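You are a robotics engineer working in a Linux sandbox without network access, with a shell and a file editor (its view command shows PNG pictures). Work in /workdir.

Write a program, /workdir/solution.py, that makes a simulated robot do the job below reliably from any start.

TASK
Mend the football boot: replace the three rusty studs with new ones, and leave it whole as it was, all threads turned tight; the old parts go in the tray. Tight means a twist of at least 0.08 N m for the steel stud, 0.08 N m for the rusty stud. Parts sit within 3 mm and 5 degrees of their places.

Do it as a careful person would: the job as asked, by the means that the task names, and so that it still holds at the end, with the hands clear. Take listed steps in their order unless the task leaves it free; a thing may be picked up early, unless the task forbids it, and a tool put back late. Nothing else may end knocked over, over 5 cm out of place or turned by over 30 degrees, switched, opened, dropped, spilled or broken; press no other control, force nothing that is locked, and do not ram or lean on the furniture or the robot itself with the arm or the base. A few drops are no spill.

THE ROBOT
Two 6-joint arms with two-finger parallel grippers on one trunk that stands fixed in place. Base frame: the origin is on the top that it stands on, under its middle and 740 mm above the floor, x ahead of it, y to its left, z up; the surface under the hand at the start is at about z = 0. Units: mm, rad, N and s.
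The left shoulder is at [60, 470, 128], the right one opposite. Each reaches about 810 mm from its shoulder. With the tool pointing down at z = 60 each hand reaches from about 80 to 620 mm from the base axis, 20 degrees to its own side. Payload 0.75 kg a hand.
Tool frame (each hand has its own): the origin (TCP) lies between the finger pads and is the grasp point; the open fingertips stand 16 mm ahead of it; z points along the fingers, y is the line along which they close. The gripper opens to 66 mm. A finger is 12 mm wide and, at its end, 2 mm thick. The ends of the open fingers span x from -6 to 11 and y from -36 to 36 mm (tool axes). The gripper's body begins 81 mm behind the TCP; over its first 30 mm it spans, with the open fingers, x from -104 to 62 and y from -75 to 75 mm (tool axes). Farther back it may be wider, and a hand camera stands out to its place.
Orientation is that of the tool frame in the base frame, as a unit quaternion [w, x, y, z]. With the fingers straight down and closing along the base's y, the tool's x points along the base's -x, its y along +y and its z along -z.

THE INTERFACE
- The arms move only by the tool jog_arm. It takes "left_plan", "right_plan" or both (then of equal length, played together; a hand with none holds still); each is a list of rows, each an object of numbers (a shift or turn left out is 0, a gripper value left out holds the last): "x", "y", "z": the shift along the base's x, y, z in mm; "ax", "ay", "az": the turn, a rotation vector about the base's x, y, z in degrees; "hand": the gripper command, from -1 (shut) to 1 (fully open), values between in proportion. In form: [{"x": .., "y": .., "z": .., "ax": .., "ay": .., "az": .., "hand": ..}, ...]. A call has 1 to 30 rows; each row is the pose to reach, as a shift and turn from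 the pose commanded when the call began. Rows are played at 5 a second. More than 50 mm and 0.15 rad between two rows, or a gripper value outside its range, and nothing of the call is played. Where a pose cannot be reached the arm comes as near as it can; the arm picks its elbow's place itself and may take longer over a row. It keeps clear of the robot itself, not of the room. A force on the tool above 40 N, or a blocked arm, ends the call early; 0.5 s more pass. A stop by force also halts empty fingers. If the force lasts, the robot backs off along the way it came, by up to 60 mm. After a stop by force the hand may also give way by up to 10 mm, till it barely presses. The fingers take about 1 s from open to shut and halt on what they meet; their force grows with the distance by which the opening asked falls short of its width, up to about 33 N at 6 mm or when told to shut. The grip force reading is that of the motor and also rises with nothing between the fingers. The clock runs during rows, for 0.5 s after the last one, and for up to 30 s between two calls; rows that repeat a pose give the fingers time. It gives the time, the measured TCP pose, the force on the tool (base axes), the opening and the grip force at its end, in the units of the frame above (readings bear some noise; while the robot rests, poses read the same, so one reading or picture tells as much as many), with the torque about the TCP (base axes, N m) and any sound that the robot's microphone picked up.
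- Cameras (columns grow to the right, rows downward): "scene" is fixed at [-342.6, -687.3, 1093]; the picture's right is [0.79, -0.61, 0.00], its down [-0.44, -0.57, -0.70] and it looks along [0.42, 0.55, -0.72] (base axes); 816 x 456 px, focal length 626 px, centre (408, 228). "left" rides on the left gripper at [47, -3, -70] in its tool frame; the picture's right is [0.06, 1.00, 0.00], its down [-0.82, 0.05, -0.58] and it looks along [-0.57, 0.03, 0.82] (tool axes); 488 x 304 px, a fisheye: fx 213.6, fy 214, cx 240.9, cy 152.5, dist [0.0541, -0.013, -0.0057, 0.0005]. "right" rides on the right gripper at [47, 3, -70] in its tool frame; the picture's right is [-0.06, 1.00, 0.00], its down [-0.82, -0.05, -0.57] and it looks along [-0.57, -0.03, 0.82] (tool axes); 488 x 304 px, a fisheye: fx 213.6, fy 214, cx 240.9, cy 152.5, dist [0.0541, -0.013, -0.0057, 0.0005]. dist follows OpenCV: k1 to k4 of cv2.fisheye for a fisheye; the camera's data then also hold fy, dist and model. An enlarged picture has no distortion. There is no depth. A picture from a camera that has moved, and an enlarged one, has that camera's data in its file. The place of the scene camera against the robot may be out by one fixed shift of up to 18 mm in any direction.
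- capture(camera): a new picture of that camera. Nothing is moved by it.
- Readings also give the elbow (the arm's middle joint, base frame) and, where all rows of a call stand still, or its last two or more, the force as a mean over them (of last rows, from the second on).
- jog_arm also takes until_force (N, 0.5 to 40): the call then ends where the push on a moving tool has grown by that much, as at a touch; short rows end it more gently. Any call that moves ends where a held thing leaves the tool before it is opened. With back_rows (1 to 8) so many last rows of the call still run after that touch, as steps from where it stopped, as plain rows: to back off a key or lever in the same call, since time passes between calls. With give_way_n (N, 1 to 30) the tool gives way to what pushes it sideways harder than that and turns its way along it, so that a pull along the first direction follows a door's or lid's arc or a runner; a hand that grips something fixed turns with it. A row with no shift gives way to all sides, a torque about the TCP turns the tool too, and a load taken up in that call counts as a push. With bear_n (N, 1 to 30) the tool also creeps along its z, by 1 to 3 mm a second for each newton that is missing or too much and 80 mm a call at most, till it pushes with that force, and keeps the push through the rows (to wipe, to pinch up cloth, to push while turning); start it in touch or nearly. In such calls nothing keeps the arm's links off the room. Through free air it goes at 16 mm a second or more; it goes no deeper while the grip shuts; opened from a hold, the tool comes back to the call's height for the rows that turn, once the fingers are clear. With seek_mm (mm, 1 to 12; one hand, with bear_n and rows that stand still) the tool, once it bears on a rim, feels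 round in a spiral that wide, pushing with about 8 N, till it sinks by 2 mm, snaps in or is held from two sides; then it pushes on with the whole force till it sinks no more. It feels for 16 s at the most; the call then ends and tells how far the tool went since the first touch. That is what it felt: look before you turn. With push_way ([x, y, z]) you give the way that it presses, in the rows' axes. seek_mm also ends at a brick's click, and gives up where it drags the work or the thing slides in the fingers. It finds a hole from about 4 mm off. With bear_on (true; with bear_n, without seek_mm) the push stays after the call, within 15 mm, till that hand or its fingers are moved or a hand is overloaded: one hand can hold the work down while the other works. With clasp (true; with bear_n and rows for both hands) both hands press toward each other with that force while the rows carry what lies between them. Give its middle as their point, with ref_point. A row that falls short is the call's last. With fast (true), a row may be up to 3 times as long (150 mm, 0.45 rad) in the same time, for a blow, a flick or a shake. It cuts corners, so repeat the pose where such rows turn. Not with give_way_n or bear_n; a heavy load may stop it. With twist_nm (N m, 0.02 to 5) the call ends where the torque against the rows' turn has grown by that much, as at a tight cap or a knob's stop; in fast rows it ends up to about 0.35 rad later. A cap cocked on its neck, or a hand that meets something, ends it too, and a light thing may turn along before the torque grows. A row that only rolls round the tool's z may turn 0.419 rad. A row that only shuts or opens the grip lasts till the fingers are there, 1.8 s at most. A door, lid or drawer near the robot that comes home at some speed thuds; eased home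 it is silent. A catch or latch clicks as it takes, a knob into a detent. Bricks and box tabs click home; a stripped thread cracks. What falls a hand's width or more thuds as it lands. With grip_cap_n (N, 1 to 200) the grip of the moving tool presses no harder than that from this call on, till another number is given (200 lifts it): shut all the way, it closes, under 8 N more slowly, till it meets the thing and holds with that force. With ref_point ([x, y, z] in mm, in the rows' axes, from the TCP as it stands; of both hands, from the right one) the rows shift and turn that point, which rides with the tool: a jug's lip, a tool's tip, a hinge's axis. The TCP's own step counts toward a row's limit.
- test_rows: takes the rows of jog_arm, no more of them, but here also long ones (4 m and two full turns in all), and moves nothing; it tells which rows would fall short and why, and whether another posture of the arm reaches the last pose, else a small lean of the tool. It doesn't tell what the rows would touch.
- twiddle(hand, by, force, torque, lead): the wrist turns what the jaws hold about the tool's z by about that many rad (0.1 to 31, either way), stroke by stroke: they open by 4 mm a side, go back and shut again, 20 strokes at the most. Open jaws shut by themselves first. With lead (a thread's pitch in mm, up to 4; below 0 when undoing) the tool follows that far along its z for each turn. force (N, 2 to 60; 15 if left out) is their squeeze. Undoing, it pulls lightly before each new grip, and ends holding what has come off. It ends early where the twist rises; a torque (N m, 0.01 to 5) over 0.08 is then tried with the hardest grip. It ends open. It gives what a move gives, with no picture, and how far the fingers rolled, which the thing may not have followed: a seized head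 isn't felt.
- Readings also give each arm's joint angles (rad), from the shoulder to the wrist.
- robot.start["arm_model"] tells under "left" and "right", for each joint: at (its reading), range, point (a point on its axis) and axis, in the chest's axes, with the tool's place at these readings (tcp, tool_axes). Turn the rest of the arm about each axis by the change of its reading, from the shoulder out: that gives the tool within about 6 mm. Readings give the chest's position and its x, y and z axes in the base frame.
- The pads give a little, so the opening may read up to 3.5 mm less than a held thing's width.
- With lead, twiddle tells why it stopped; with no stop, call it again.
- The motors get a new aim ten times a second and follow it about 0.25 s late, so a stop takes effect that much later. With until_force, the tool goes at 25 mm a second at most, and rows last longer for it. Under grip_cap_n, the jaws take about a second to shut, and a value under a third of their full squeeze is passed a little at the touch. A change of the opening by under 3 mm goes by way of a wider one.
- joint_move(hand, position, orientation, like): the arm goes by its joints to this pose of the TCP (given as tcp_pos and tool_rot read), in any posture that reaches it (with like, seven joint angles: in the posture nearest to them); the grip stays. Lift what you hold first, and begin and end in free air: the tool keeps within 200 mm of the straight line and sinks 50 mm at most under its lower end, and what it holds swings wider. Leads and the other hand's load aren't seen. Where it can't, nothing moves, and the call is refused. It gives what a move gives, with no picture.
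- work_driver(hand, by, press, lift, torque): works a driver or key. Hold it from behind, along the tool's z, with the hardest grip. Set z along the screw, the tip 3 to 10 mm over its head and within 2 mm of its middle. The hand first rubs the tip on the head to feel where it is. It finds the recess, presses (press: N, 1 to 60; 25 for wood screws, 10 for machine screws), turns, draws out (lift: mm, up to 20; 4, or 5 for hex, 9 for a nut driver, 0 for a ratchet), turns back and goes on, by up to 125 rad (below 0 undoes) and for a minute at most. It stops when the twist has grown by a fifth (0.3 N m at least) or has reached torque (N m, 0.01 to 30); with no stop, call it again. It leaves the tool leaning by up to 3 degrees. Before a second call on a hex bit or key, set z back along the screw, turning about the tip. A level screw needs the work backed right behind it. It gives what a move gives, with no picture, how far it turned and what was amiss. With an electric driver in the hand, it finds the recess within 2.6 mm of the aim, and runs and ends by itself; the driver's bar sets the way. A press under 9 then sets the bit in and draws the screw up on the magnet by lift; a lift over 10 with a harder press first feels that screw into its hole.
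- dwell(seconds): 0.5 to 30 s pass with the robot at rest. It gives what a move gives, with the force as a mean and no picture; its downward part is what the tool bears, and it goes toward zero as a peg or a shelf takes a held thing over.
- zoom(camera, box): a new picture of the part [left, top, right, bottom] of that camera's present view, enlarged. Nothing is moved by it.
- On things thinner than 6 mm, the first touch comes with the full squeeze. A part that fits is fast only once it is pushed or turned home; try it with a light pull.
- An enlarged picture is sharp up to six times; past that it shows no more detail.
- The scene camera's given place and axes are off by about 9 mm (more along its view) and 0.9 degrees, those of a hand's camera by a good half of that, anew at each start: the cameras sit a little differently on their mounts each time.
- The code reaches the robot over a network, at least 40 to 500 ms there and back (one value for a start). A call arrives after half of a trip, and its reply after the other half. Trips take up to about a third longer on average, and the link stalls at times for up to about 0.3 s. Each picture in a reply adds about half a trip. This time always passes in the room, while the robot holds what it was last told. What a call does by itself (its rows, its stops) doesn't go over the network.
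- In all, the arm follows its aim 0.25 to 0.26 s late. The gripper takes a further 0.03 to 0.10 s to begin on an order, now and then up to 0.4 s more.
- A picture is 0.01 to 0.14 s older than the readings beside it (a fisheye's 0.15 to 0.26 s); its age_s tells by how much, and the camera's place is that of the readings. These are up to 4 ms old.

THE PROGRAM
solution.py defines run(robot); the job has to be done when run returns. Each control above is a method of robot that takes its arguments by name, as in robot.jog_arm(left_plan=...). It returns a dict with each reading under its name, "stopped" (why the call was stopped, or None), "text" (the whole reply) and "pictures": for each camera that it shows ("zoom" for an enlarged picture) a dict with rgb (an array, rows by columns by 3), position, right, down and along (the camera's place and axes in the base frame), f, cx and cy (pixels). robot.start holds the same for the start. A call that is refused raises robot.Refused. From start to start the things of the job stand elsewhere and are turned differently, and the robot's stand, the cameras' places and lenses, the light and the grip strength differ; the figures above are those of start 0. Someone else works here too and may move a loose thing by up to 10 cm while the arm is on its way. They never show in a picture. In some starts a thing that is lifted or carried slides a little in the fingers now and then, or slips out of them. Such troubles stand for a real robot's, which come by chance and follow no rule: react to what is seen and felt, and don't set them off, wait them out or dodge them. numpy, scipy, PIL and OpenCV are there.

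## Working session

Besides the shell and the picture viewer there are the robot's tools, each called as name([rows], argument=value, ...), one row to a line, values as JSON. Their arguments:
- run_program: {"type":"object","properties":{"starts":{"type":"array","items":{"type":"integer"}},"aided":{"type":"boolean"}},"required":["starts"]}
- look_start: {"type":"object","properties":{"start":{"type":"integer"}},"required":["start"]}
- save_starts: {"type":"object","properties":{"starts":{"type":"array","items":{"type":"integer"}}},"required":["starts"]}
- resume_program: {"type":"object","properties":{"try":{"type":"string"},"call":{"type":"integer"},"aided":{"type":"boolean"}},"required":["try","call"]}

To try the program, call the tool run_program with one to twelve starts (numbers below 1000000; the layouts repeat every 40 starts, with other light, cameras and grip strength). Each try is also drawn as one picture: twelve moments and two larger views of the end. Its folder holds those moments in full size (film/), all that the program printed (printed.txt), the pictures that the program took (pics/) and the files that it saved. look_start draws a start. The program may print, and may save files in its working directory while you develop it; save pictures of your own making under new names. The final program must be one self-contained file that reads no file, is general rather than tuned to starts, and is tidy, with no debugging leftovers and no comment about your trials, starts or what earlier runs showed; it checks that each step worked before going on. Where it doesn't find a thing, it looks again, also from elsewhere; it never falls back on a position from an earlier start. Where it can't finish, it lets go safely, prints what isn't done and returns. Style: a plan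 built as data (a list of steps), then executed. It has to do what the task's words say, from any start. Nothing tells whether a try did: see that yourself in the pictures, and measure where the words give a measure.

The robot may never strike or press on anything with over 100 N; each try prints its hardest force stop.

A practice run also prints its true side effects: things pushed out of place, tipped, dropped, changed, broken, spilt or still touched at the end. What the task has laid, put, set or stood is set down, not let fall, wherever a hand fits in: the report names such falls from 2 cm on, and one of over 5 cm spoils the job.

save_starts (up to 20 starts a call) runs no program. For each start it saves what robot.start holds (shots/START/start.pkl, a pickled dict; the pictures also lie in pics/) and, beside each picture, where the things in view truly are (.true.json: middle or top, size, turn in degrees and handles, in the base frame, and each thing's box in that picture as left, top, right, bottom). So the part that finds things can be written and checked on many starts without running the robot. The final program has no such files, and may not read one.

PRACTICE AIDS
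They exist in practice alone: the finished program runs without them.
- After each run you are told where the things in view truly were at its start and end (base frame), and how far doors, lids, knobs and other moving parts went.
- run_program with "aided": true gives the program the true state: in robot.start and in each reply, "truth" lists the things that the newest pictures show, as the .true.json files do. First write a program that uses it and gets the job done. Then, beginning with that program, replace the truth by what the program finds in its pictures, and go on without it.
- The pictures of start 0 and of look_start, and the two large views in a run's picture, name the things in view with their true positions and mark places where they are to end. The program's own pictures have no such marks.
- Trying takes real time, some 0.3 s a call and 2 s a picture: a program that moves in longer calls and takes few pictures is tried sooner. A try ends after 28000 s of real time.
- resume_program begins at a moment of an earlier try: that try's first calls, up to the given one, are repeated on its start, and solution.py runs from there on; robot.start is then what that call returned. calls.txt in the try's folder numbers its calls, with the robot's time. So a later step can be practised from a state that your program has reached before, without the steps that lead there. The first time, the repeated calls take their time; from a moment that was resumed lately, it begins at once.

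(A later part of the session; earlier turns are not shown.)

```bash
cd /workdir; cat runs/012_start6/log.txt
```

```text
[[  3.    2.7  -3.    8.7   3.6  -3.   -1.7   1.3   2.4   0.9]
 [  6.    7.3  -4.3  10.8   4.6   2.3   0.2   1.5   3.4   1. ]
 [ 10.   13.3  -3.9  13.7  10.5   9.4  16.5   1.7   2.1   1.2]
 [ 14.   15.4  -4.1  15.2  20.7  18.6  19.1   0.4   1.2   1.4]
 [ 18.   17.6  -3.6  21.8  33.   25.3  27.8   0.3   1.    1. ]
 [ 16.   18.   -2.5  21.8  33.9  26.   25.4   0.4   1.6   1.6]
 [ 14.   16.8  -4.2  24.3  27.5  21.8  26.6  -1.7  -1.8  -0.7]
 [ 12.   16.9  -3.4  23.3  23.7  19.5  19.3   0.6   0.1   0. ]
 [ 10.   14.2  -2.7  21.8  23.6  20.4  19.5  -0.1  -1.3  -1.2]
 [  8.   14.4  -3.5  22.   17.   13.2  12.1  -1.1  -0.1  -0.3]
 [  6.   10.   -3.6  20.6  13.2  12.2   9.2  -0.4  -1.8  -2.6]
 [  4.   10.6  -3.8  16.7   3.1   5.7   7.9   0.5  -0.1  -0.7]
 [  2.    4.6  -4.4  14.1   4.5   3.7  -4.2  -0.9  -0.7  -1.6]
 [  0.    3.6  -3.9  13.5   2.7  -4.3  -5.3   1.2  -0.4  -1.5]
 [ -4.    2.9  -5.6  13.4 -10.8 -15.8 -11.9  -0.6  -0.9  -2.5]
 [ -8.   -2.1  -8.    8.1 -14.4 -19.7 -14.3   0.5   0.2  -1.3]
 [ -6.   -3.3 -10.7   8.9 -12.6 -23.1 -15.4   2.    2.4  -0.7]
 [ -4.   -1.5 -10.2   7.2 -12.6 -13.1 -13.5  -0.3   0.6  -2.5]
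 [ -2.   -0.2 -10.5   7.7  -6.4 -14.1 -12.1   0.4   0.9  -0.7]
 [  0.    0.2 -10.4   6.7  -3.7  -3.3 -14.4   0.2  -1.7  -1.2]
 [  2.    2.1 -11.1   7.9  -2.7  -2.2  -2.4   1.1   1.    0.5]
 [  4.    7.2 -10.7   7.7  -1.7  -0.7   2.8   1.7   2.2   0.9]
 [  6.    7.3 -12.6  12.6   2.8   0.7   3.    1.8   2.4   0.5]
 [  8.   11.8 -10.9  13.7   7.5   6.8   4.8   0.7   2.5   1.2]
 [ 12.   11.2 -11.4  17.8  16.7  11.9  14.6   0.5   0.8   1.2]
 [  0.    1.6 -11.6  18.    3.5  -8.2  -2.9   1.3   1.7  -0.3]]
dither [  2.61 -11.34  13.25  -1.88  -5.44  -9.15]
dither [  2.27 -10.67   3.65  -0.97  -3.68  -6.58]
dither [ 2.33 -8.78  7.92 -4.54 -3.57 -6.7 ]
dither [  3.51 -11.56   8.45  -2.74  -6.71  -5.46]
dwell [  4.05 -13.12  10.79  -2.73  -7.5   -4.93]
[[  3.    2.5  -0.5   5.7   2.8   0.    2.6   2.7  -3.1   1.5]
 [  6.    6.3  -0.6   6.7   7.4   3.5   6.5   1.6  -1.8   1.1]
 [ 10.   10.8  -1.2  15.1  15.9  11.5  18.5   0.4  -2.1   1.1]
 [ 14.   15.1  -1.7  20.6  21.7  17.   23.    0.2  -2.3   1. ]
 [ 18.   19.2  -1.5  23.4  31.7  31.3  36.6   0.    0.9  -0.6]
 [ 16.   19.3  -1.4  23.2  29.8  32.3  33.9  -0.1  -0.3   0.3]
 [ 14.   19.1  -0.4  21.4  26.1  30.7  30.7   1.3  -0.8   0.7]
 [ 12.   18.4  -1.5  22.9  20.6  28.7  29.8  -0.3  -0.4   0.5]
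 [ 10.   12.2  -0.6  21.6  21.8  19.4  23.4   0.5  -0.9   0. ]
 [  8.   11.4  -2.3  24.2  16.9  14.3  13.4   0.5  -0.3   0. ]
 [  6.   12.   -2.3  23.4  11.5  13.4  13.9  -0.2   1.1  -1.7]
 [  4.    5.9  -1.6  20.6  12.    8.5   7.8  -0.2   2.   -2.1]
 [  2.    5.3  -1.9  18.    6.5   5.2   5.4   0.1   0.6  -1.9]
 [  0.    5.2  -3.1  18.7   0.3   2.2   6.7  -0.7  -0.6  -2. ]
 [ -4.   -0.1  -6.1  17.4  -9.  -11.3  -7.8   0.2  -0.8  -0.6]
 [ -8.   -4.6 -12.2  12.8 -17.  -21.1 -15.2   0.   -1.3  -0.5]
 [ -6.   -4.8 -13.4  13.3 -16.1 -23.2 -15.4   0.3  -0.4  -2.1]
 [ -4.   -4.9 -12.8  12.3 -12.6 -15.5 -15.4  -0.7   1.9  -2.6]
 [ -2.   -0.5 -12.2   9.9 -13.5 -11.  -11.   -0.2   0.8  -1. ]
 [  0.    2.7 -13.9  12.   -8.9 -11.6   2.3   1.6  -1.1  -0.6]
 [  2.    2.7 -12.5  10.4  -3.5  -0.6   2.6  -0.5   0.4  -1.2]
 [  4.    1.8 -14.   12.7   2.7  -2.4   1.9   0.   -0.4   0.1]
 [  6.    5.7 -12.2  11.6   8.2   3.1   6.   -0.7  -0.1   0.8]
 [  8.    5.3 -12.8  17.9  14.5   5.4   5.8  -0.4  -0.3  -0.5]
 [ 12.   12.4 -11.5  22.1  18.7  11.1  23.1   0.6  -0.1   0.6]
 [  0.    4.4  -8.   19.2   1.9   1.2   4.4  -0.2   0.8  -1.1]]
dither [  4.09  -8.94  10.08  -4.44 -10.14   3.85]
dither [-0.1  -9.75 10.91 -0.92 -2.91 -2.95]
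dither [ 0.45 -9.3   9.94 -0.91 -6.88 -2.43]
dither [  2.2  -11.78   7.08  -2.7   -5.14  -2.32]
dwell [  2.01 -13.62  14.81  -1.81  -9.23  -2.57]
```

```bash
cd /workdir && ls && cat build.py && cat k_10_geometry.py
```

```text
__pycache__
ba.py
ba0.pkl
ba1.pkl
ba2.pkl
ba2.py
ba3.py
build.py
core.py
dev.py
err.pkl
err.py
err2.py
err3.py
k_10_geometry.py
k_20_vision.py
k_30_arm.py
mont.py
pics
runs
shots
solution.py
start0
tab.py
tri.py
tri2.py
v
x_1.py
x_2.py
x_common.py
x_err.py
import glob,sys
lib=''.join(open(f).read() for f in sorted(glob.glob('/workdir/k_*.py')))
open('/workdir/core.py','w').write(lib)
if len(sys.argv)>1: open('/workdir/solution.py','w').write(lib+''.join(open(f).read() for f in sys.argv[1:] if f!='final'))
"""Mend the football boot: swap its rusty studs for new ones and put the old ones in the tray."""
import cv2
import numpy as np
from scipy.interpolate import CubicSpline
from scipy.ndimage import map_coordinates
from scipy.optimize import least_squares
from scipy.spatial.transform import Rotation

# ---------------------------------------------------------------------------------------------
# Geometry. Lengths are in mm. A pose is a 4 x 4 matrix.
# ---------------------------------------------------------------------------------------------

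UP = np.array([0.0, 0.0, 1.0])
POINTING_DOWN = np.diag([-1.0, 1.0, -1.0])


def unit(v):
    v = np.asarray(v, float)
    return v / np.maximum(np.linalg.norm(v, axis=-1, keepdims=True), 1e-12)


def norm(v):
    return np.linalg.norm(v, axis=-1)


def turn(degrees):
    """The rotation matrix of a rotation vector in degrees."""
    return Rotation.from_rotvec(np.radians(degrees)).as_matrix()


def turn_of(matrix):
    return np.degrees(Rotation.from_matrix(matrix).as_rotvec())


def angle(a, b):
    return np.degrees(np.arccos(np.clip(np.sum(unit(a) * unit(b), axis=-1), -1, 1)))


def turn_onto(a, b):
    """The least rotation that takes direction a to direction b."""
    return turn(unit(np.cross(a, b)) * angle(a, b))


def pose(rotation=np.eye(3), place=(0, 0, 0)):
    rotation, place = np.asarray(rotation, float), np.asarray(place, float)
    result = np.zeros(np.broadcast_shapes(rotation.shape[:-2], place.shape[:-1]) + (4, 4))
    result[..., :3, :3], result[..., :3, 3], result[..., 3, 3] = rotation, place, 1
    return result


def small_pose(x):
    """A pose from a shift and a rotation vector in degrees."""
    return pose(turn(x[3:6]), x[:3])


def pose_gap(a, b):
    """The shift and the turn (degrees) that take pose a to pose b."""
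    return np.concatenate([b[..., :3, 3] - a[..., :3, 3],
                           turn_of(b[..., :3, :3] @ np.swapaxes(a[..., :3, :3], -1, -2))], axis=-1)


def shifted(frame, shift):
    result = frame.copy()
    result[..., :3, 3] += shift
    return result


def apply(frame, points):
    return np.asarray(points, float) @ np.swapaxes(frame[..., :3, :3], -1, -2) + (
        frame[:3, 3] if frame.ndim == 2 else frame[..., None, :3, 3])


inv = np.linalg.inv


def about(axis, radians):
    """Rotation matrices about the x, y or z axis (0, 1, 2)."""
    c, s = np.cos(radians), np.sin(radians)
    i, j = (axis + 1) % 3, (axis + 2) % 3
    result = np.zeros(np.shape(radians) + (3, 3))
    result[..., axis, axis], result[..., i, i], result[..., j, j] = 1, c, c
    result[..., j, i], result[..., i, j] = s, -s
    return result


class Kinematics:
    """A six-joint arm with a spherical wrist, measured off robot.start["arm_model"]."""

    JOINTS = [0, 1, 3, 4, 5, 6]
    TOOL = np.array([[0.0, 0, 1], [0, 1, 0], [-1, 0, 0]])

    def __init__(self, model, chest):
        point = np.array(model["point"])
        self.limits = np.array(model["range"])[self.JOINTS]
        self.sign = np.sign(model["axis"][0][2])
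        self.shoulder = point[1] + chest
        upper = point[3] - point[1]
        self.upper, self.fore = norm(upper), norm(point[5] - point[3])
        self.hand = norm(np.array(model["tcp"]) - point[5])
        outward = about(2, self.sign * model["at"][0])[:, 0]
        self.lean = np.arctan2(upper @ outward, upper[2]) - model["at"][1]

    def links(self, q):
        """The elbow's and wrist's places, the forearm's axes and the tool's pose."""
        q = np.moveaxis(np.asarray(q, float), -1, 0)
        base = about(2, self.sign * q[0])
        elbow = self.shoulder + self.upper * (base @ about(1, q[1] + self.lean))[..., 2]
        fore = base @ about(1, q[1] + q[2] - np.pi / 2) @ about(0, self.sign * q[3])
        wrist = elbow + self.fore * fore[..., 0]
        tool = fore @ about(1, q[4]) @ about(0, self.sign * q[5]) @ self.TOOL
        return elbow, wrist, fore, pose(tool, wrist + self.hand * tool[..., 2])

    def forward(self, q):
        return self.links(q)[3]

    def inverse(self, tool):
        """Joint angles with the elbow up and the wrist bent down; nan where out of reach."""
        reach = tool[..., :3, 3] - self.hand * tool[..., :3, 2] - self.shoulder
        heading, distance = np.arctan2(reach[..., 1], reach[..., 0]), norm(reach)
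        with np.errstate(invalid="ignore"):
            inner = np.arccos((distance ** 2 + self.upper ** 2 - self.fore ** 2) / (2 * distance * self.upper))
            bend = np.arccos((distance ** 2 - self.upper ** 2 - self.fore ** 2) / (2 * self.fore * self.upper))
        q1 = np.arccos(reach[..., 2] / distance) - inner - self.lean
        q2 = bend + self.lean
        fore = about(2, heading) @ about(1, q1 + q2 - np.pi / 2)
        m = np.swapaxes(fore, -1, -2) @ tool[..., :3, :3] @ self.TOOL.T
        return np.stack([self.sign * heading, q1, q2, self.sign * np.arctan2(m[..., 1, 0], -m[..., 2, 0]),
                         np.arccos(np.clip(m[..., 0, 0], -1, 1)),
                         self.sign * np.arctan2(m[..., 0, 1], m[..., 0, 2])], axis=-1)

    def slack(self, q):
        """How far (rad) the joints are from their ends, from a straight elbow and a straight wrist."""
        low, high = self.limits.T.copy()
        low[2], low[4] = self.lean + 0.15, 0.25
        return np.nan_to_num(np.minimum(q - low, high - q).min(axis=-1), nan=-1.0)
```

```bash
cd /workdir && cat k_20_vision.py k_30_arm.py
```

```text
# ---------------------------------------------------------------------------------------------
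# Pictures, and fitting the outlines of known shapes to them.
# ---------------------------------------------------------------------------------------------

TIP = 16.0                  # the fingertips' distance ahead of the TCP
FULL_OPENING = 66.0
FINGER_TIP = (-1.8, 8.0)     # a fingertip's extent along the tool's x

# A stud along its axis, from the end of its shank: (radius, height) of the rims of its head.
STUD_RIMS = np.array([[9.0, 6.0], [9.5, 6.8], [9.5, 15.0], [5.6, 24.5], [4.0, 26.0]])
SHANK_RADIUS, SHANK_LENGTH, STUD_RADIUS, STUD_BAND = 2.5, 6.0, 9.5, 10.5

# The boot, upside down on its stand. Its frame lies on the table under the sole's middle, y to the heel.
SOLE_RIM = np.array([
    [7.5, -143.8], [23.1, -139.7], [39.1, -126.3], [49.2, -105.6], [50.2, -80.0], [48.0, -50.1],
    [40.7, -23.0], [33.3, 2.1], [31.9, 27.5], [35.7, 59.9], [37.7, 90.0], [34.5, 109.3], [22.4, 125.1],
    [0.0, 133.3], [-22.0, 125.4], [-34.9, 109.5], [-38.9, 85.0], [-40.1, 55.0], [-41.4, 20.0],
    [-45.7, -15.2], [-48.4, -50.0], [-43.4, -87.1], [-34.0, -111.9], [-14.8, -133.7]])
SOCKETS = np.array([[-22.2, -95.0], [27.2, -95.0], [-26.8, -40.0], [28.0, -40.0], [-21.0, 95.0], [21.0, 95.0]])
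SOLE_TOP, SOCKET_TOP = 150.0, 157.0
STRAP = (-26.4, 11.5, 25.1, 151.6)      # its free end's x, its two edges' y, its height


class Shot:
    """A picture. For a hand's camera it also holds the arm's joints and the grip's opening."""

    def __init__(self, picture, joints=None, opening=None):
        self.rgb, self.joints, self.opening = picture["rgb"], joints, opening
        self.focal = np.array([picture["f"], picture.get("fy", picture["f"])], float)
        self.centre = np.array([picture["cx"], picture["cy"]], float)
        self.fisheye = picture.get("dist")
        self.size = np.array(self.rgb.shape[1::-1])
        axes = np.array([picture["right"], picture["down"], picture["along"]]).T
        self.camera = pose(Rotation.from_matrix(axes).as_matrix(), picture["position"])
        self.hidden = np.zeros(self.rgb.shape[:2], np.uint8)

    def pixels(self, points):
        """Where points in the camera's frame show."""
        if self.fisheye is None:
            return self.centre + self.focal * points[..., :2] / np.maximum(points[..., 2:], 1e-3)
        theta = np.arctan2(norm(points[..., :2]), points[..., 2])
        bent = theta * np.polyval(np.r_[self.fisheye[::-1], 1], theta ** 2)
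        return self.centre + self.focal * unit(points[..., :2]) * bent[..., None]

    def project(self, points):
        return self.pixels(apply(inv(self.camera), points))

    def rays(self, pixels):
        flat = (np.asarray(pixels, float) - self.centre) / self.focal
        return unit(np.concatenate([flat, np.ones(flat.shape[:-1] + (1,))], axis=-1)) @ self.camera[:3, :3].T

    def on_level(self, pixels, height):
        rays = self.rays(pixels)
        return self.camera[:3, 3] + rays * (height - self.camera[2, 3]) / np.minimum(rays[..., 2:], -1e-3)

    def sees(self, pixels, border=1):
        inside = np.all((pixels >= border) & (pixels < self.size - border), axis=-1)
        at = np.clip(pixels, 0, self.size - 1).astype(int)
        return inside & (self.hidden[at[..., 1], at[..., 0]] == 0)

    def hide(self, points, grow=3):
        """Marks the convex body with these corners (camera's frame) as blocking the view."""
        points = points[points[:, 2] > 2]
        if len(points) > 2:
            hull = cv2.convexHull(np.clip(self.pixels(points), -20000, 20000).astype(np.int32))
            cv2.fillConvexPoly(self.hidden, hull, 1)
            cv2.polylines(self.hidden, [hull], True, 1, 2 * grow)

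    def colours(self, pixels, blur=0.7):
        image = cv2.GaussianBlur(self.rgb.astype(np.float32), (0, 0), blur)
        flat = (pixels.reshape(len(pixels), -1, 2) - 0.5).astype(np.float32)
        taken = cv2.remap(image, flat[..., 0], flat[..., 1], cv2.INTER_LINEAR, borderMode=cv2.BORDER_REPLICATE)
        return taken.reshape(pixels.shape[:-1] + (3,))


def normals_of(shot, frame, points, tangents, outward):
    """The picture's unit normals of an outline, turned to the side that `outward` shows on."""
    at = shot.pixels(apply(frame, points))
    along = unit(shot.pixels(apply(frame, points + 0.1 * tangents)) - at)
    normals = np.c_[along[:, 1], -along[:, 0]]
    side = np.sum(normals * (shot.pixels(apply(frame, points + 0.1 * outward)) - at), axis=1)
    return normals * np.where(side < 0, -1, 1)[:, None]


def rings(rims, count=40):
    a = np.linspace(0, 2 * np.pi, count, endpoint=False)
    return np.vstack([np.c_[r * np.cos(a), r * np.sin(a), np.full(count, z)] for r, z in rims])


def hull_outline(shot, frame, corners, spacing=1.2):
    """Points on the outline of a convex body, with their outward normals in the picture."""
    at = shot.pixels(apply(frame, corners))
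    first = cv2.convexHull(at.astype(np.float32), returnPoints=False)[:, 0]
    second = np.roll(first, -1)
    length = np.r_[0, np.cumsum(norm(at[second] - at[first]))]
    count = int(np.sum(norm(corners[second] - corners[first])) / spacing)
    where = (np.arange(count) + 0.5) / count * length[-1]
    edge = np.searchsorted(length, where) - 1
    part = ((where - length[edge]) / np.diff(length)[edge])[:, None]
    along = unit(at[second] - at[first])[edge]
    return corners[first][edge] * (1 - part) + corners[second][edge] * part, np.c_[along[:, 1], -along[:, 0]]


def log_step(colours):
    """The change of log colour across each place of the profiles, from inside to outside."""
    logs = np.log(colours + 12)
    return logs[:, 4:] - logs[:, :-4]


def lighter_outside(colours):
    return log_step(colours).mean(axis=2) / 0.12


def whiter_inside(colours):
    return -log_step(colours.min(axis=2)) / 0.12


def any_edge(colours):
    step = log_step(colours)
    grey = step.mean(axis=2, keepdims=True)
    return np.hypot(grey[..., 0] / 0.10, norm(step - grey) / 0.045)


def fit_outline(shot, outline, frame_of, x, spread, reaches, prior=None):
    """Fits the parameters x of a shape's pose frame_of(x), given in the camera's frame, to the picture.

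    outline(frame) lists the shape's edges as (points, picture normals, edge measure). `spread` is how far
    x may be from `prior`; `reaches` are the search distances in pixels, round by round.
    Returns x, the share of the visible outline that lies on edges, and the covariance of x.
    """
    x, spread = np.array(x, float), np.asarray(spread, float)
    prior = x.copy() if prior is None else np.asarray(prior, float)
    share, information = 0.0, np.diag(spread ** -2)
    for reach in reaches:
        frame = frame_of(x)
        step = max(0.5, reach / 16)
        offsets = np.arange(-np.ceil(reach / step) - 2, np.ceil(reach / step) + 3) * step
        found = []
        for points, normals, measure in outline(frame):
            at = shot.pixels(apply(frame, points))
            keep = shot.sees(at, 3)
            if keep.any():
                profile = at[keep, None] + normals[keep, None] * offsets[:, None]
                strength = measure(shot.colours(profile, max(0.7, step))) * shot.sees(profile[:, 2:-2])
                found.append((points[keep], normals[keep], at[keep], strength))
        if sum(len(f[0]) for f in found) < 12:
            return x, 0.0, np.diag(spread ** 2)
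        points, normals, at, strength = (np.concatenate(f) for f in zip(*found))
        left, middle, right = strength[:, :-2], strength[:, 1:-1], strength[:, 2:]
        peak = (middle > left) & (middle >= right) & (middle > 0.45)
        bend = np.where(peak, left - 2 * middle + right, -1)
        edge = offsets[3:-3] + step * peak * 0.5 * (left - right) / bend
        weight = peak * np.minimum(middle, 3.0) ** 2

        def moved(y):
            return np.sum((shot.pixels(apply(frame_of(y), points)) - at) * normals, axis=1)

        slope = np.array([(moved(x + 0.01 * e) / 0.01) for e in np.eye(len(x))]).T
        change = np.zeros(len(x))
        for width in reach * np.array([0.7, 0.5, 0.35, 0.25, 0.2, 0.2]) + 0.4:
            miss = edge - (slope @ change)[:, None]
            near = weight * np.exp(-0.5 * (miss / width) ** 2)
            total = near.sum(axis=1) + 1e-9
            target = np.sum(near * edge, axis=1) / total
            trust = total / (total + 0.7) / (2.5 * width) ** 2
            information = slope.T @ (slope * trust[:, None]) + np.diag(spread ** -2)
            change = np.linalg.solve(information, slope.T @ (trust * target) + (prior - x) / spread ** 2)
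        x = x + change
        share = np.mean(np.any(peak & (np.abs(miss) < max(1.0, 0.3 * reach)), axis=1))
    return x, share, inv(information)


def finger_outline(shot, frame):
    """The straight edges of both fingertips."""
    (low, high), edges = FINGER_TIP, []
    for side in (-1, 1):
        for start, way, outward, count in (((high, 0, TIP), (low - high, 0, 0), (0, 0, 1), 8),
                                           ((low, 0, TIP), (-6.8, 0, -40), (-1, 0, 0), 16),
                                           ((high, 1.4, TIP), (4.9, 10.7, -25), (0, 1, 0.4), 16)):
            flip = np.array([1, side, 1])
            points = (np.add(start, np.outer(np.linspace(0.1, 0.9, count), way)) + [0, shot.opening / 2, 0]) * flip
            normals = normals_of(shot, frame, points, unit(way) * flip, np.multiply(outward, flip))
            edges.append((points, normals, lighter_outside))
    return edges


def finger_corners(opening):
    """The corners of convex pieces that cover the two fingers, in the tool's frame."""
    sections = ((TIP, *FINGER_TIP, 1.4), (-30, -9.6, 19.6, 21), (-42, -11.7, 33, 24), (-62, -16, 33, 24))
    for side in (-1, 1):
        for pair in zip(sections, sections[1:]):
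            yield np.array([[x, side * (opening / 2 + y), z] for z, low, high, thick in pair
                            for x in (low, high) for y in (0, thick)])


def sole_curves(count=150):
    """The sole's upper and lower rims with their tangents; the toe curls down a little."""
    closed = np.vstack([SOLE_RIM, SOLE_RIM[:1]])
    knots = np.r_[0, np.cumsum(norm(np.diff(closed, axis=0)))]
    spline = CubicSpline(knots, closed, bc_type="periodic")
    along = np.linspace(0, knots[-1], count, endpoint=False)
    rim, tangents = spline(along), np.c_[unit(spline(along, 1)), np.zeros(count)]
    curl = -2.7 * np.clip((-95 - rim[:, 1]) / 48, 0, 1) ** 2 - 0.9 * np.clip((-35 - rim[:, 1]) / 60, 0, 2)
    outward = np.cross(tangents, UP)
    return np.c_[rim, 148.7 + curl], np.c_[rim, 138.0 + curl] - 0.8 * outward, tangents, outward


SOLE_UPPER, SOLE_LOWER, SOLE_TANGENT, SOLE_OUTWARD = sole_curves()
STUD_HEAD = rings(STUD_RIMS)


def seat(socket):
    """The end of the shank of a stud that is screwed home, in the boot's frame."""
    return np.r_[SOCKETS[socket], SOCKET_TOP - SHANK_LENGTH]


def boot_outline(shot, frame, rusty=()):
    """The edges of the sole, of the strap on it and of the rusty studs in the given sockets."""
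    normals = normals_of(shot, frame, SOLE_UPPER, SOLE_TANGENT, SOLE_OUTWARD)
    lower = np.sum((shot.pixels(apply(frame, SOLE_LOWER)) - shot.pixels(apply(frame, SOLE_UPPER))) * normals, 1) > 0
    edges = [(np.where(lower[:, None], SOLE_LOWER, SOLE_UPPER), normals, whiter_inside)]
    end, near, far, height = STRAP
    eye = inv(frame)[:3, 3]
    for start, way, outward, count in (((end, near), (54, 0), (0, -1, 0), 14), ((end, far), (54, 0), (0, 1, 0), 14),
                                       ((end, near), (0, far - near), (-1, 0, 0), 5)):
        points = np.c_[np.add(start, np.outer(np.linspace(0.08, 0.92, count), way)), np.full(count, height)]
        points[:, 2] -= 1.6 * ((eye - points) @ outward > 0)
        edges.append((points, normals_of(shot, frame, points, unit(np.r_[way, 0]), np.array(outward)), lighter_outside))
    for socket in rusty:
        edges.append((*hull_outline(shot, frame, STUD_HEAD + seat(socket), 2.5), any_edge))
    return edges


# ---------------------------------------------------------------------------------------------
# One arm: its readings, what they are off by, its camera and its moves.
# ---------------------------------------------------------------------------------------------

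class Trouble(Exception):
    """A step did not work out."""


class Arm:
    # What the readings may be off by: six joints (degrees), the hand on the wrist and the arm's foot (mm, degrees).
    ERROR_SPREAD = np.array([1.0, 0.7, 0.7, 3.0, 3.0, 3.0, 0.4, 0.4, 0.5, 0.3, 0.3, 0.3, 2.0, 2.0, 3.0])

    def __init__(self, robot, name):
        self.robot, self.name = robot, name
        start = robot.start
        self.chain = Kinematics(start["arm_model"][name], np.array(start["chest position"]))
        self.error = np.zeros(len(self.ERROR_SPREAD))
        self.note(start)
        self.lens = Shot(start["pictures"][name])
        self.mount = inv(self.read) @ self.lens.camera
        self.given_mount = self.mount.copy()

    def note(self, reply):
        w, x, y, z = reply[self.name + "_tool_rot"]
        self.read = pose(Rotation.from_quat([x, y, z, w]).as_matrix(), reply[self.name + "_tcp_pos"])
        self.joints = np.array(reply[self.name + "_joint angles"])[Kinematics.JOINTS]
        self.opening = reply[self.name + "_width"]
        self.force = np.array(reply[self.name + "_wrist_force"])
        self.moment = np.array(reply[self.name + "_moment"])
        self.reply = reply
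        return reply

    def truly(self, read, error=None):
        """Where the tool truly is when its pose is read so."""
        error = self.error if error is None else error
        joints = self.chain.inverse(read) + np.radians(error[:6])
        return shifted(self.chain.forward(joints) @ small_pose(error[6:12]), error[12:15])

    def as_read(self, tool):
        joints = self.chain.inverse(shifted(tool, -self.error[12:15]) @ inv(small_pose(self.error[6:12])))
        return self.chain.forward(joints - np.radians(self.error[:6]))

    @property
    def tool(self):
        return self.truly(self.read)

    # -- looking

    def picture(self, box):
        reply = self.robot.zoom(camera=self.name, box=[float(b) for b in box])
        shot = Shot(reply["pictures"]["zoom"], self.joints, self.opening)
        shot.read = self.read
        shot.camera = self.tool @ self.mount
        for corners in finger_corners(self.opening):
            shot.hide(apply(inv(self.mount), corners))
        return shot

    def look_at(self, points, border=8):
        """An enlarged picture that just holds these points, as far as the camera's view does."""
        at = self.lens.pixels(apply(inv(self.tool @ self.mount), np.reshape(points, (-1, 3))))
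        low, high = at.min(axis=0) - border, at.max(axis=0) + border
        size = self.lens.size
        half = np.minimum(np.maximum((high - low) / 2, 40), [150, size[1] / 2])
        middle = np.clip((low + high) / 2, half, size - half)
        return self.picture(np.r_[middle - half, middle + half])

    def calibrate_camera(self):
        """Finds how the camera sits on the hand, from the open fingers in its picture."""
        shot = self.picture([130, 50, 354, 250])
        shot.hidden[:] = 0

        def frame_of(x):
            return inv(small_pose(x) @ self.given_mount)

        fits = [fit_outline(shot, lambda frame: finger_outline(shot, frame), frame_of, [x, y, 0, 0, 0, 0],
                            [6, 6, 6, 0.4, 0.4, 0.4], (30, 16, 8, 4, 2, 2), np.zeros(6))
                for x, y in ((0, 0), (4, 3), (-4, 3), (4, -3), (-4, -3))]
        x, share, _ = max(fits, key=lambda fit: fit[1])
        if share > 0.7:
            self.mount = small_pose(x) @ self.given_mount
        return share > 0.7

    # -- moving

    def play(self, gaps, hand=None, **options):
        """Plays rows, each a shift and a turn from the pose commanded so far."""
        rows = [dict(zip(("x", "y", "z", "ax", "ay", "az"), map(float, gap))) for gap in gaps]
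        for row in rows if hand is not None else ():
            row["hand"] = float(hand)
        return self.note(self.robot.jog_arm(**{self.name + "_plan": rows}, **options))

    def jog(self, gap, step=30.0, rest=0, **options):
        gap = np.r_[gap, np.zeros(6 - len(gap))]
        count = int(max(1, np.ceil(norm(gap[:3]) / step), np.ceil(norm(gap[3:]) / 7)))
        return self.play([gap * min(k, count) / count for k in range(1, count + rest + 1)], **options)

    def grip(self, opening, **options):
        return self.play(np.zeros((2, 6)), hand=2 * opening / FULL_OPENING - 1, **options)

    def settle(self, tool, within=1.0, rounds=6, step=30.0):
        """Goes straight to a pose, and on against the joints' friction until it is there."""
        goal = self.as_read(tool)
        for _ in range(rounds):
            gap = pose_gap(self.read, goal)
            if norm(gap[:3]) < within and norm(gap[3:]) < within:
                return True
            self.jog(gap, step)
        return False
```

```bash
cd /workdir && cat x_common.py x_1.py x_2.py; cat tab.py; ls runs; ls runs/011_start6
```

```text
import pickle
np.set_printoptions(precision=2,suppress=True,linewidth=200)
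_log=open('log.txt','w')
def P(*a): print(*a,file=_log,flush=True)
def down(yaw=0,tilt=0): return turn([0,0,yaw])@turn([0,tilt,0])@POINTING_DOWN
def truth_boot(robot):
    s=np.array([t['centre'] for t in robot.start['truth'] if 'rusty' in t['name']]);h=s[s[:,1].argmax()]
    return pose(place=[h[0]-21,h[1]-95,0])
def boot_fix(arm,boot,rusty=(1,2,5),pts=None,reaches=(30,16,8,4,2,2)):
    shot=arm.look_at(apply(boot,SOLE_UPPER if pts is None else pts))
    base=inv(shot.camera)@boot;c=pose(place=apply(inv(boot),arm.tool[:3,3]))
    x,share,cov=fit_outline(shot,lambda f:boot_outline(shot,f,rusty),lambda x:base@c@small_pose(x)@inv(c),np.zeros(6),[10,10,10,3,3,4],reaches)
    shot.camera=boot@inv(base@c@small_pose(x)@inv(c))
    return shot,shot.camera@inv(arm.mount),share,np.sqrt(np.diag(cov))
def learn(a,data):
    def res(e): return np.r_[np.concatenate([pose_gap(a.truly(d[0],e),d[1])*[2,2,2,5,5,5]*d[2] for d in data]),e/a.ERROR_SPREAD]
    a.error=least_squares(res,a.error,loss='soft_l1').x
def prep(robot,n,boot):
    a=Arm(robot,n);s=-a.chain.sign;b=boot[:3,3]
    a.settle(pose(down(),[300,s*470,325]),3,2);P(a.calibrate_camera(),pose_gap(a.given_mount,a.mount));a.data=[]
    for yaw,z in((90,280),(45,250),(110,240)):
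        a.settle(pose(down(-s*yaw),[b[0]-10,s*max(s*b[1]+100,90),z]),3,2);fix(a,boot,w=1)
    P(a.error);return a
def fix(a,boot,w=3,**k):
    shot,tool,share,sd=boot_fix(a,boot,**k);g=pose_gap(a.tool,tool)
    if share>.5:
        a.data=[(d[0],d[1],min(d[2],1)) for d in a.data]+[(a.read,tool,w)];learn(a,a.data)
    P('fix',g,round(share,2),sd,'left',pose_gap(a.tool,tool));return shot
def st(a,tag,boot=None):
    r=a.reply;T=a.tool
    ex=[l for l in r['text'].split('\n') if not l.startswith(('left','right','chest','time'))]
    tr=[(t['name'][0],t['centre'],t['yaw'],t['tilt']) for t in r.get('truth',[]) if 'stud' in t['name'] and norm(np.array(t['centre'])-T[:3,3])<42]
    P(tag,'t',r['time'],'tip',apply(T,[0,0,TIP]),'z',T[:3,2],'q7 %.2f'%a.joints[5],'w',a.opening,r[a.name+'_gripper_force'],'F',a.force,'M',a.moment,ex,tr)
def roll(a,rad,rise=0,**k):
    n=int(np.ceil(abs(rad)/.145));z=a.read[:3,2]
    return a.play([np.r_[0,0,rise,z*np.degrees(rad)]*i/n for i in range(1,n+1)],**k)
def upright(a,S,z,q7):
    T=pose(down(0),S+[0,0,z]);q=a.chain.inverse(a.as_read(shifted(T,[0,0,TIP])))
    R=down(0)@about(2,a.chain.sign*(q7-q[5]));return pose(R,S+[0,0,z]-R@[1,0,TIP])
def rollto(a,q7):
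    d=q7-a.joints[5];n=int(np.ceil(abs(d)/4.2))
    for i in range(n): roll(a,a.chain.sign*d/n)
def run(robot):
    boot=truth_boot(robot);a=prep(robot,'right',boot);S=apply(boot,seat(1));toe=SOLE_UPPER[SOLE_UPPER[:,1]<30]
    a.grip(32);a.settle(upright(a,S,45,0),1.5);fix(a,boot,pts=toe);rollto(a,2.1);a.settle(upright(a,S,30,2.1),.7)
    for i in range(11):
        a.settle(upright(a,S,8.5+min(i*.53,5),2.1),1,step=10,rounds=4);a.grip(0);st(a,'shut')
        roll(a,-4.2,.53);st(a,'turned')
        if i>=8:
            a.jog([0,0,12],step=2,until_force=6);st(a,'pull')
            if a.tool[2,3]-TIP>S[2]+20: break
        a.grip(32);rollto(a,2.1)
    a.look_at(S+rings([[25,10]]));rollto(a,0)
    a.settle(upright(a,S,45,0));a.look_at(S+rings([[25,10],[25,50]]));st(a,'up');fix(a,boot,pts=toe,rusty=(2,5))
    pickle.dump({k:a.__dict__[k] for k in ('error','mount','data')},open('arm.pkl','wb'));P('CALL')
def run(robot):
    out=[]
    for n in('right','left'):
        a=Arm(robot,n);s=-a.chain.sign
        a.settle(pose(down(-s*70),[240,s*130,230]),3,2)
        q0=a.chain.inverse(a.read);cmd=a.chain.forward(q0);data=[]
        seq=[3,6,10,14,18,16,14,12,10,8,6,4,2,0,-4,-8,-6,-4,-2,0,2,4,6,8,12,0]
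        for k in seq:
            q=q0+k*1e-3*np.array([1,1,1,2,2,2]);T=a.chain.forward(q);a.play([pose_gap(cmd,T)]);cmd=T
            data.append(np.r_[k,(a.chain.inverse(a.read)-q0)*1e3,a.force])
        P(np.round(data,1))
        for amp in([12,-10,8,-6,4,-2,0],[-12,10,-8,6,-4,2,0],[12,12,-10,-10,8,8,-6,-6,4,4,-2,-2,0],[-12,-12,10,10,-8,-8,6,6,-4,-4,2,2,0]):
            a.play([pose_gap(cmd,a.chain.forward(q0+k*1e-3*np.array([1,1,1,2,2,2]))) for k in amp]);P('dither',(a.chain.inverse(a.read)-q0)*1e3)
        a.note(robot.dwell(seconds=10));P('dwell',(a.chain.inverse(a.read)-q0)*1e3)
        a.settle(pose(down(),[300,s*470,325]),3,2)
import json,pickle,numpy as np
for s in range(40):
    d=pickle.load(open(f'shots/{s}/start.pkl','rb'))
    T={}
    for c in ('scene','left','right'):
        for t in json.load(open(f'shots/{s}/pics/000_{c}.true.json'))['things']:
            T[(t['name'],tuple(t.get('centre',t.get('top'))))]=t
    p=d['pictures']['scene']
    print('==',s,'cam',p['position'],round(p['f']),'L',d['left_tcp_pos'],'R',d['right_tcp_pos'])
    on=[(k[0][0],)+tuple(int(x) for x in k[1]) for k in T if 'stud' in k[0] and k[1][2]>60]
    print('   boot',sorted(on,key=lambda a:(a[2],a[1])), set(t['yaw'] for k,t in T.items() if 'stud' in k[0] and k[1][2]>60))
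    print('   loose',[(k[0][0],tuple(int(x) for x in k[1]),t['yaw'],t['tilt']) for k,t in T.items() if 'stud' in k[0] and k[1][2]<=60])
    print('   other',[(k[0],tuple(int(x) for x in k[1]),t['yaw'],t['size']) for k,t in T.items() if 'stud' not in k[0] and k[0]!='scrap tray'])
002_start1
004_start1
005_start1
006_start1
007_start4
008_start1
009_start2
009_start3
009_start6
010_start6
011_start6
012_start6
arm.pkl
calls.txt
film
film.png
log.txt
pics
printed.txt
solution.py
```

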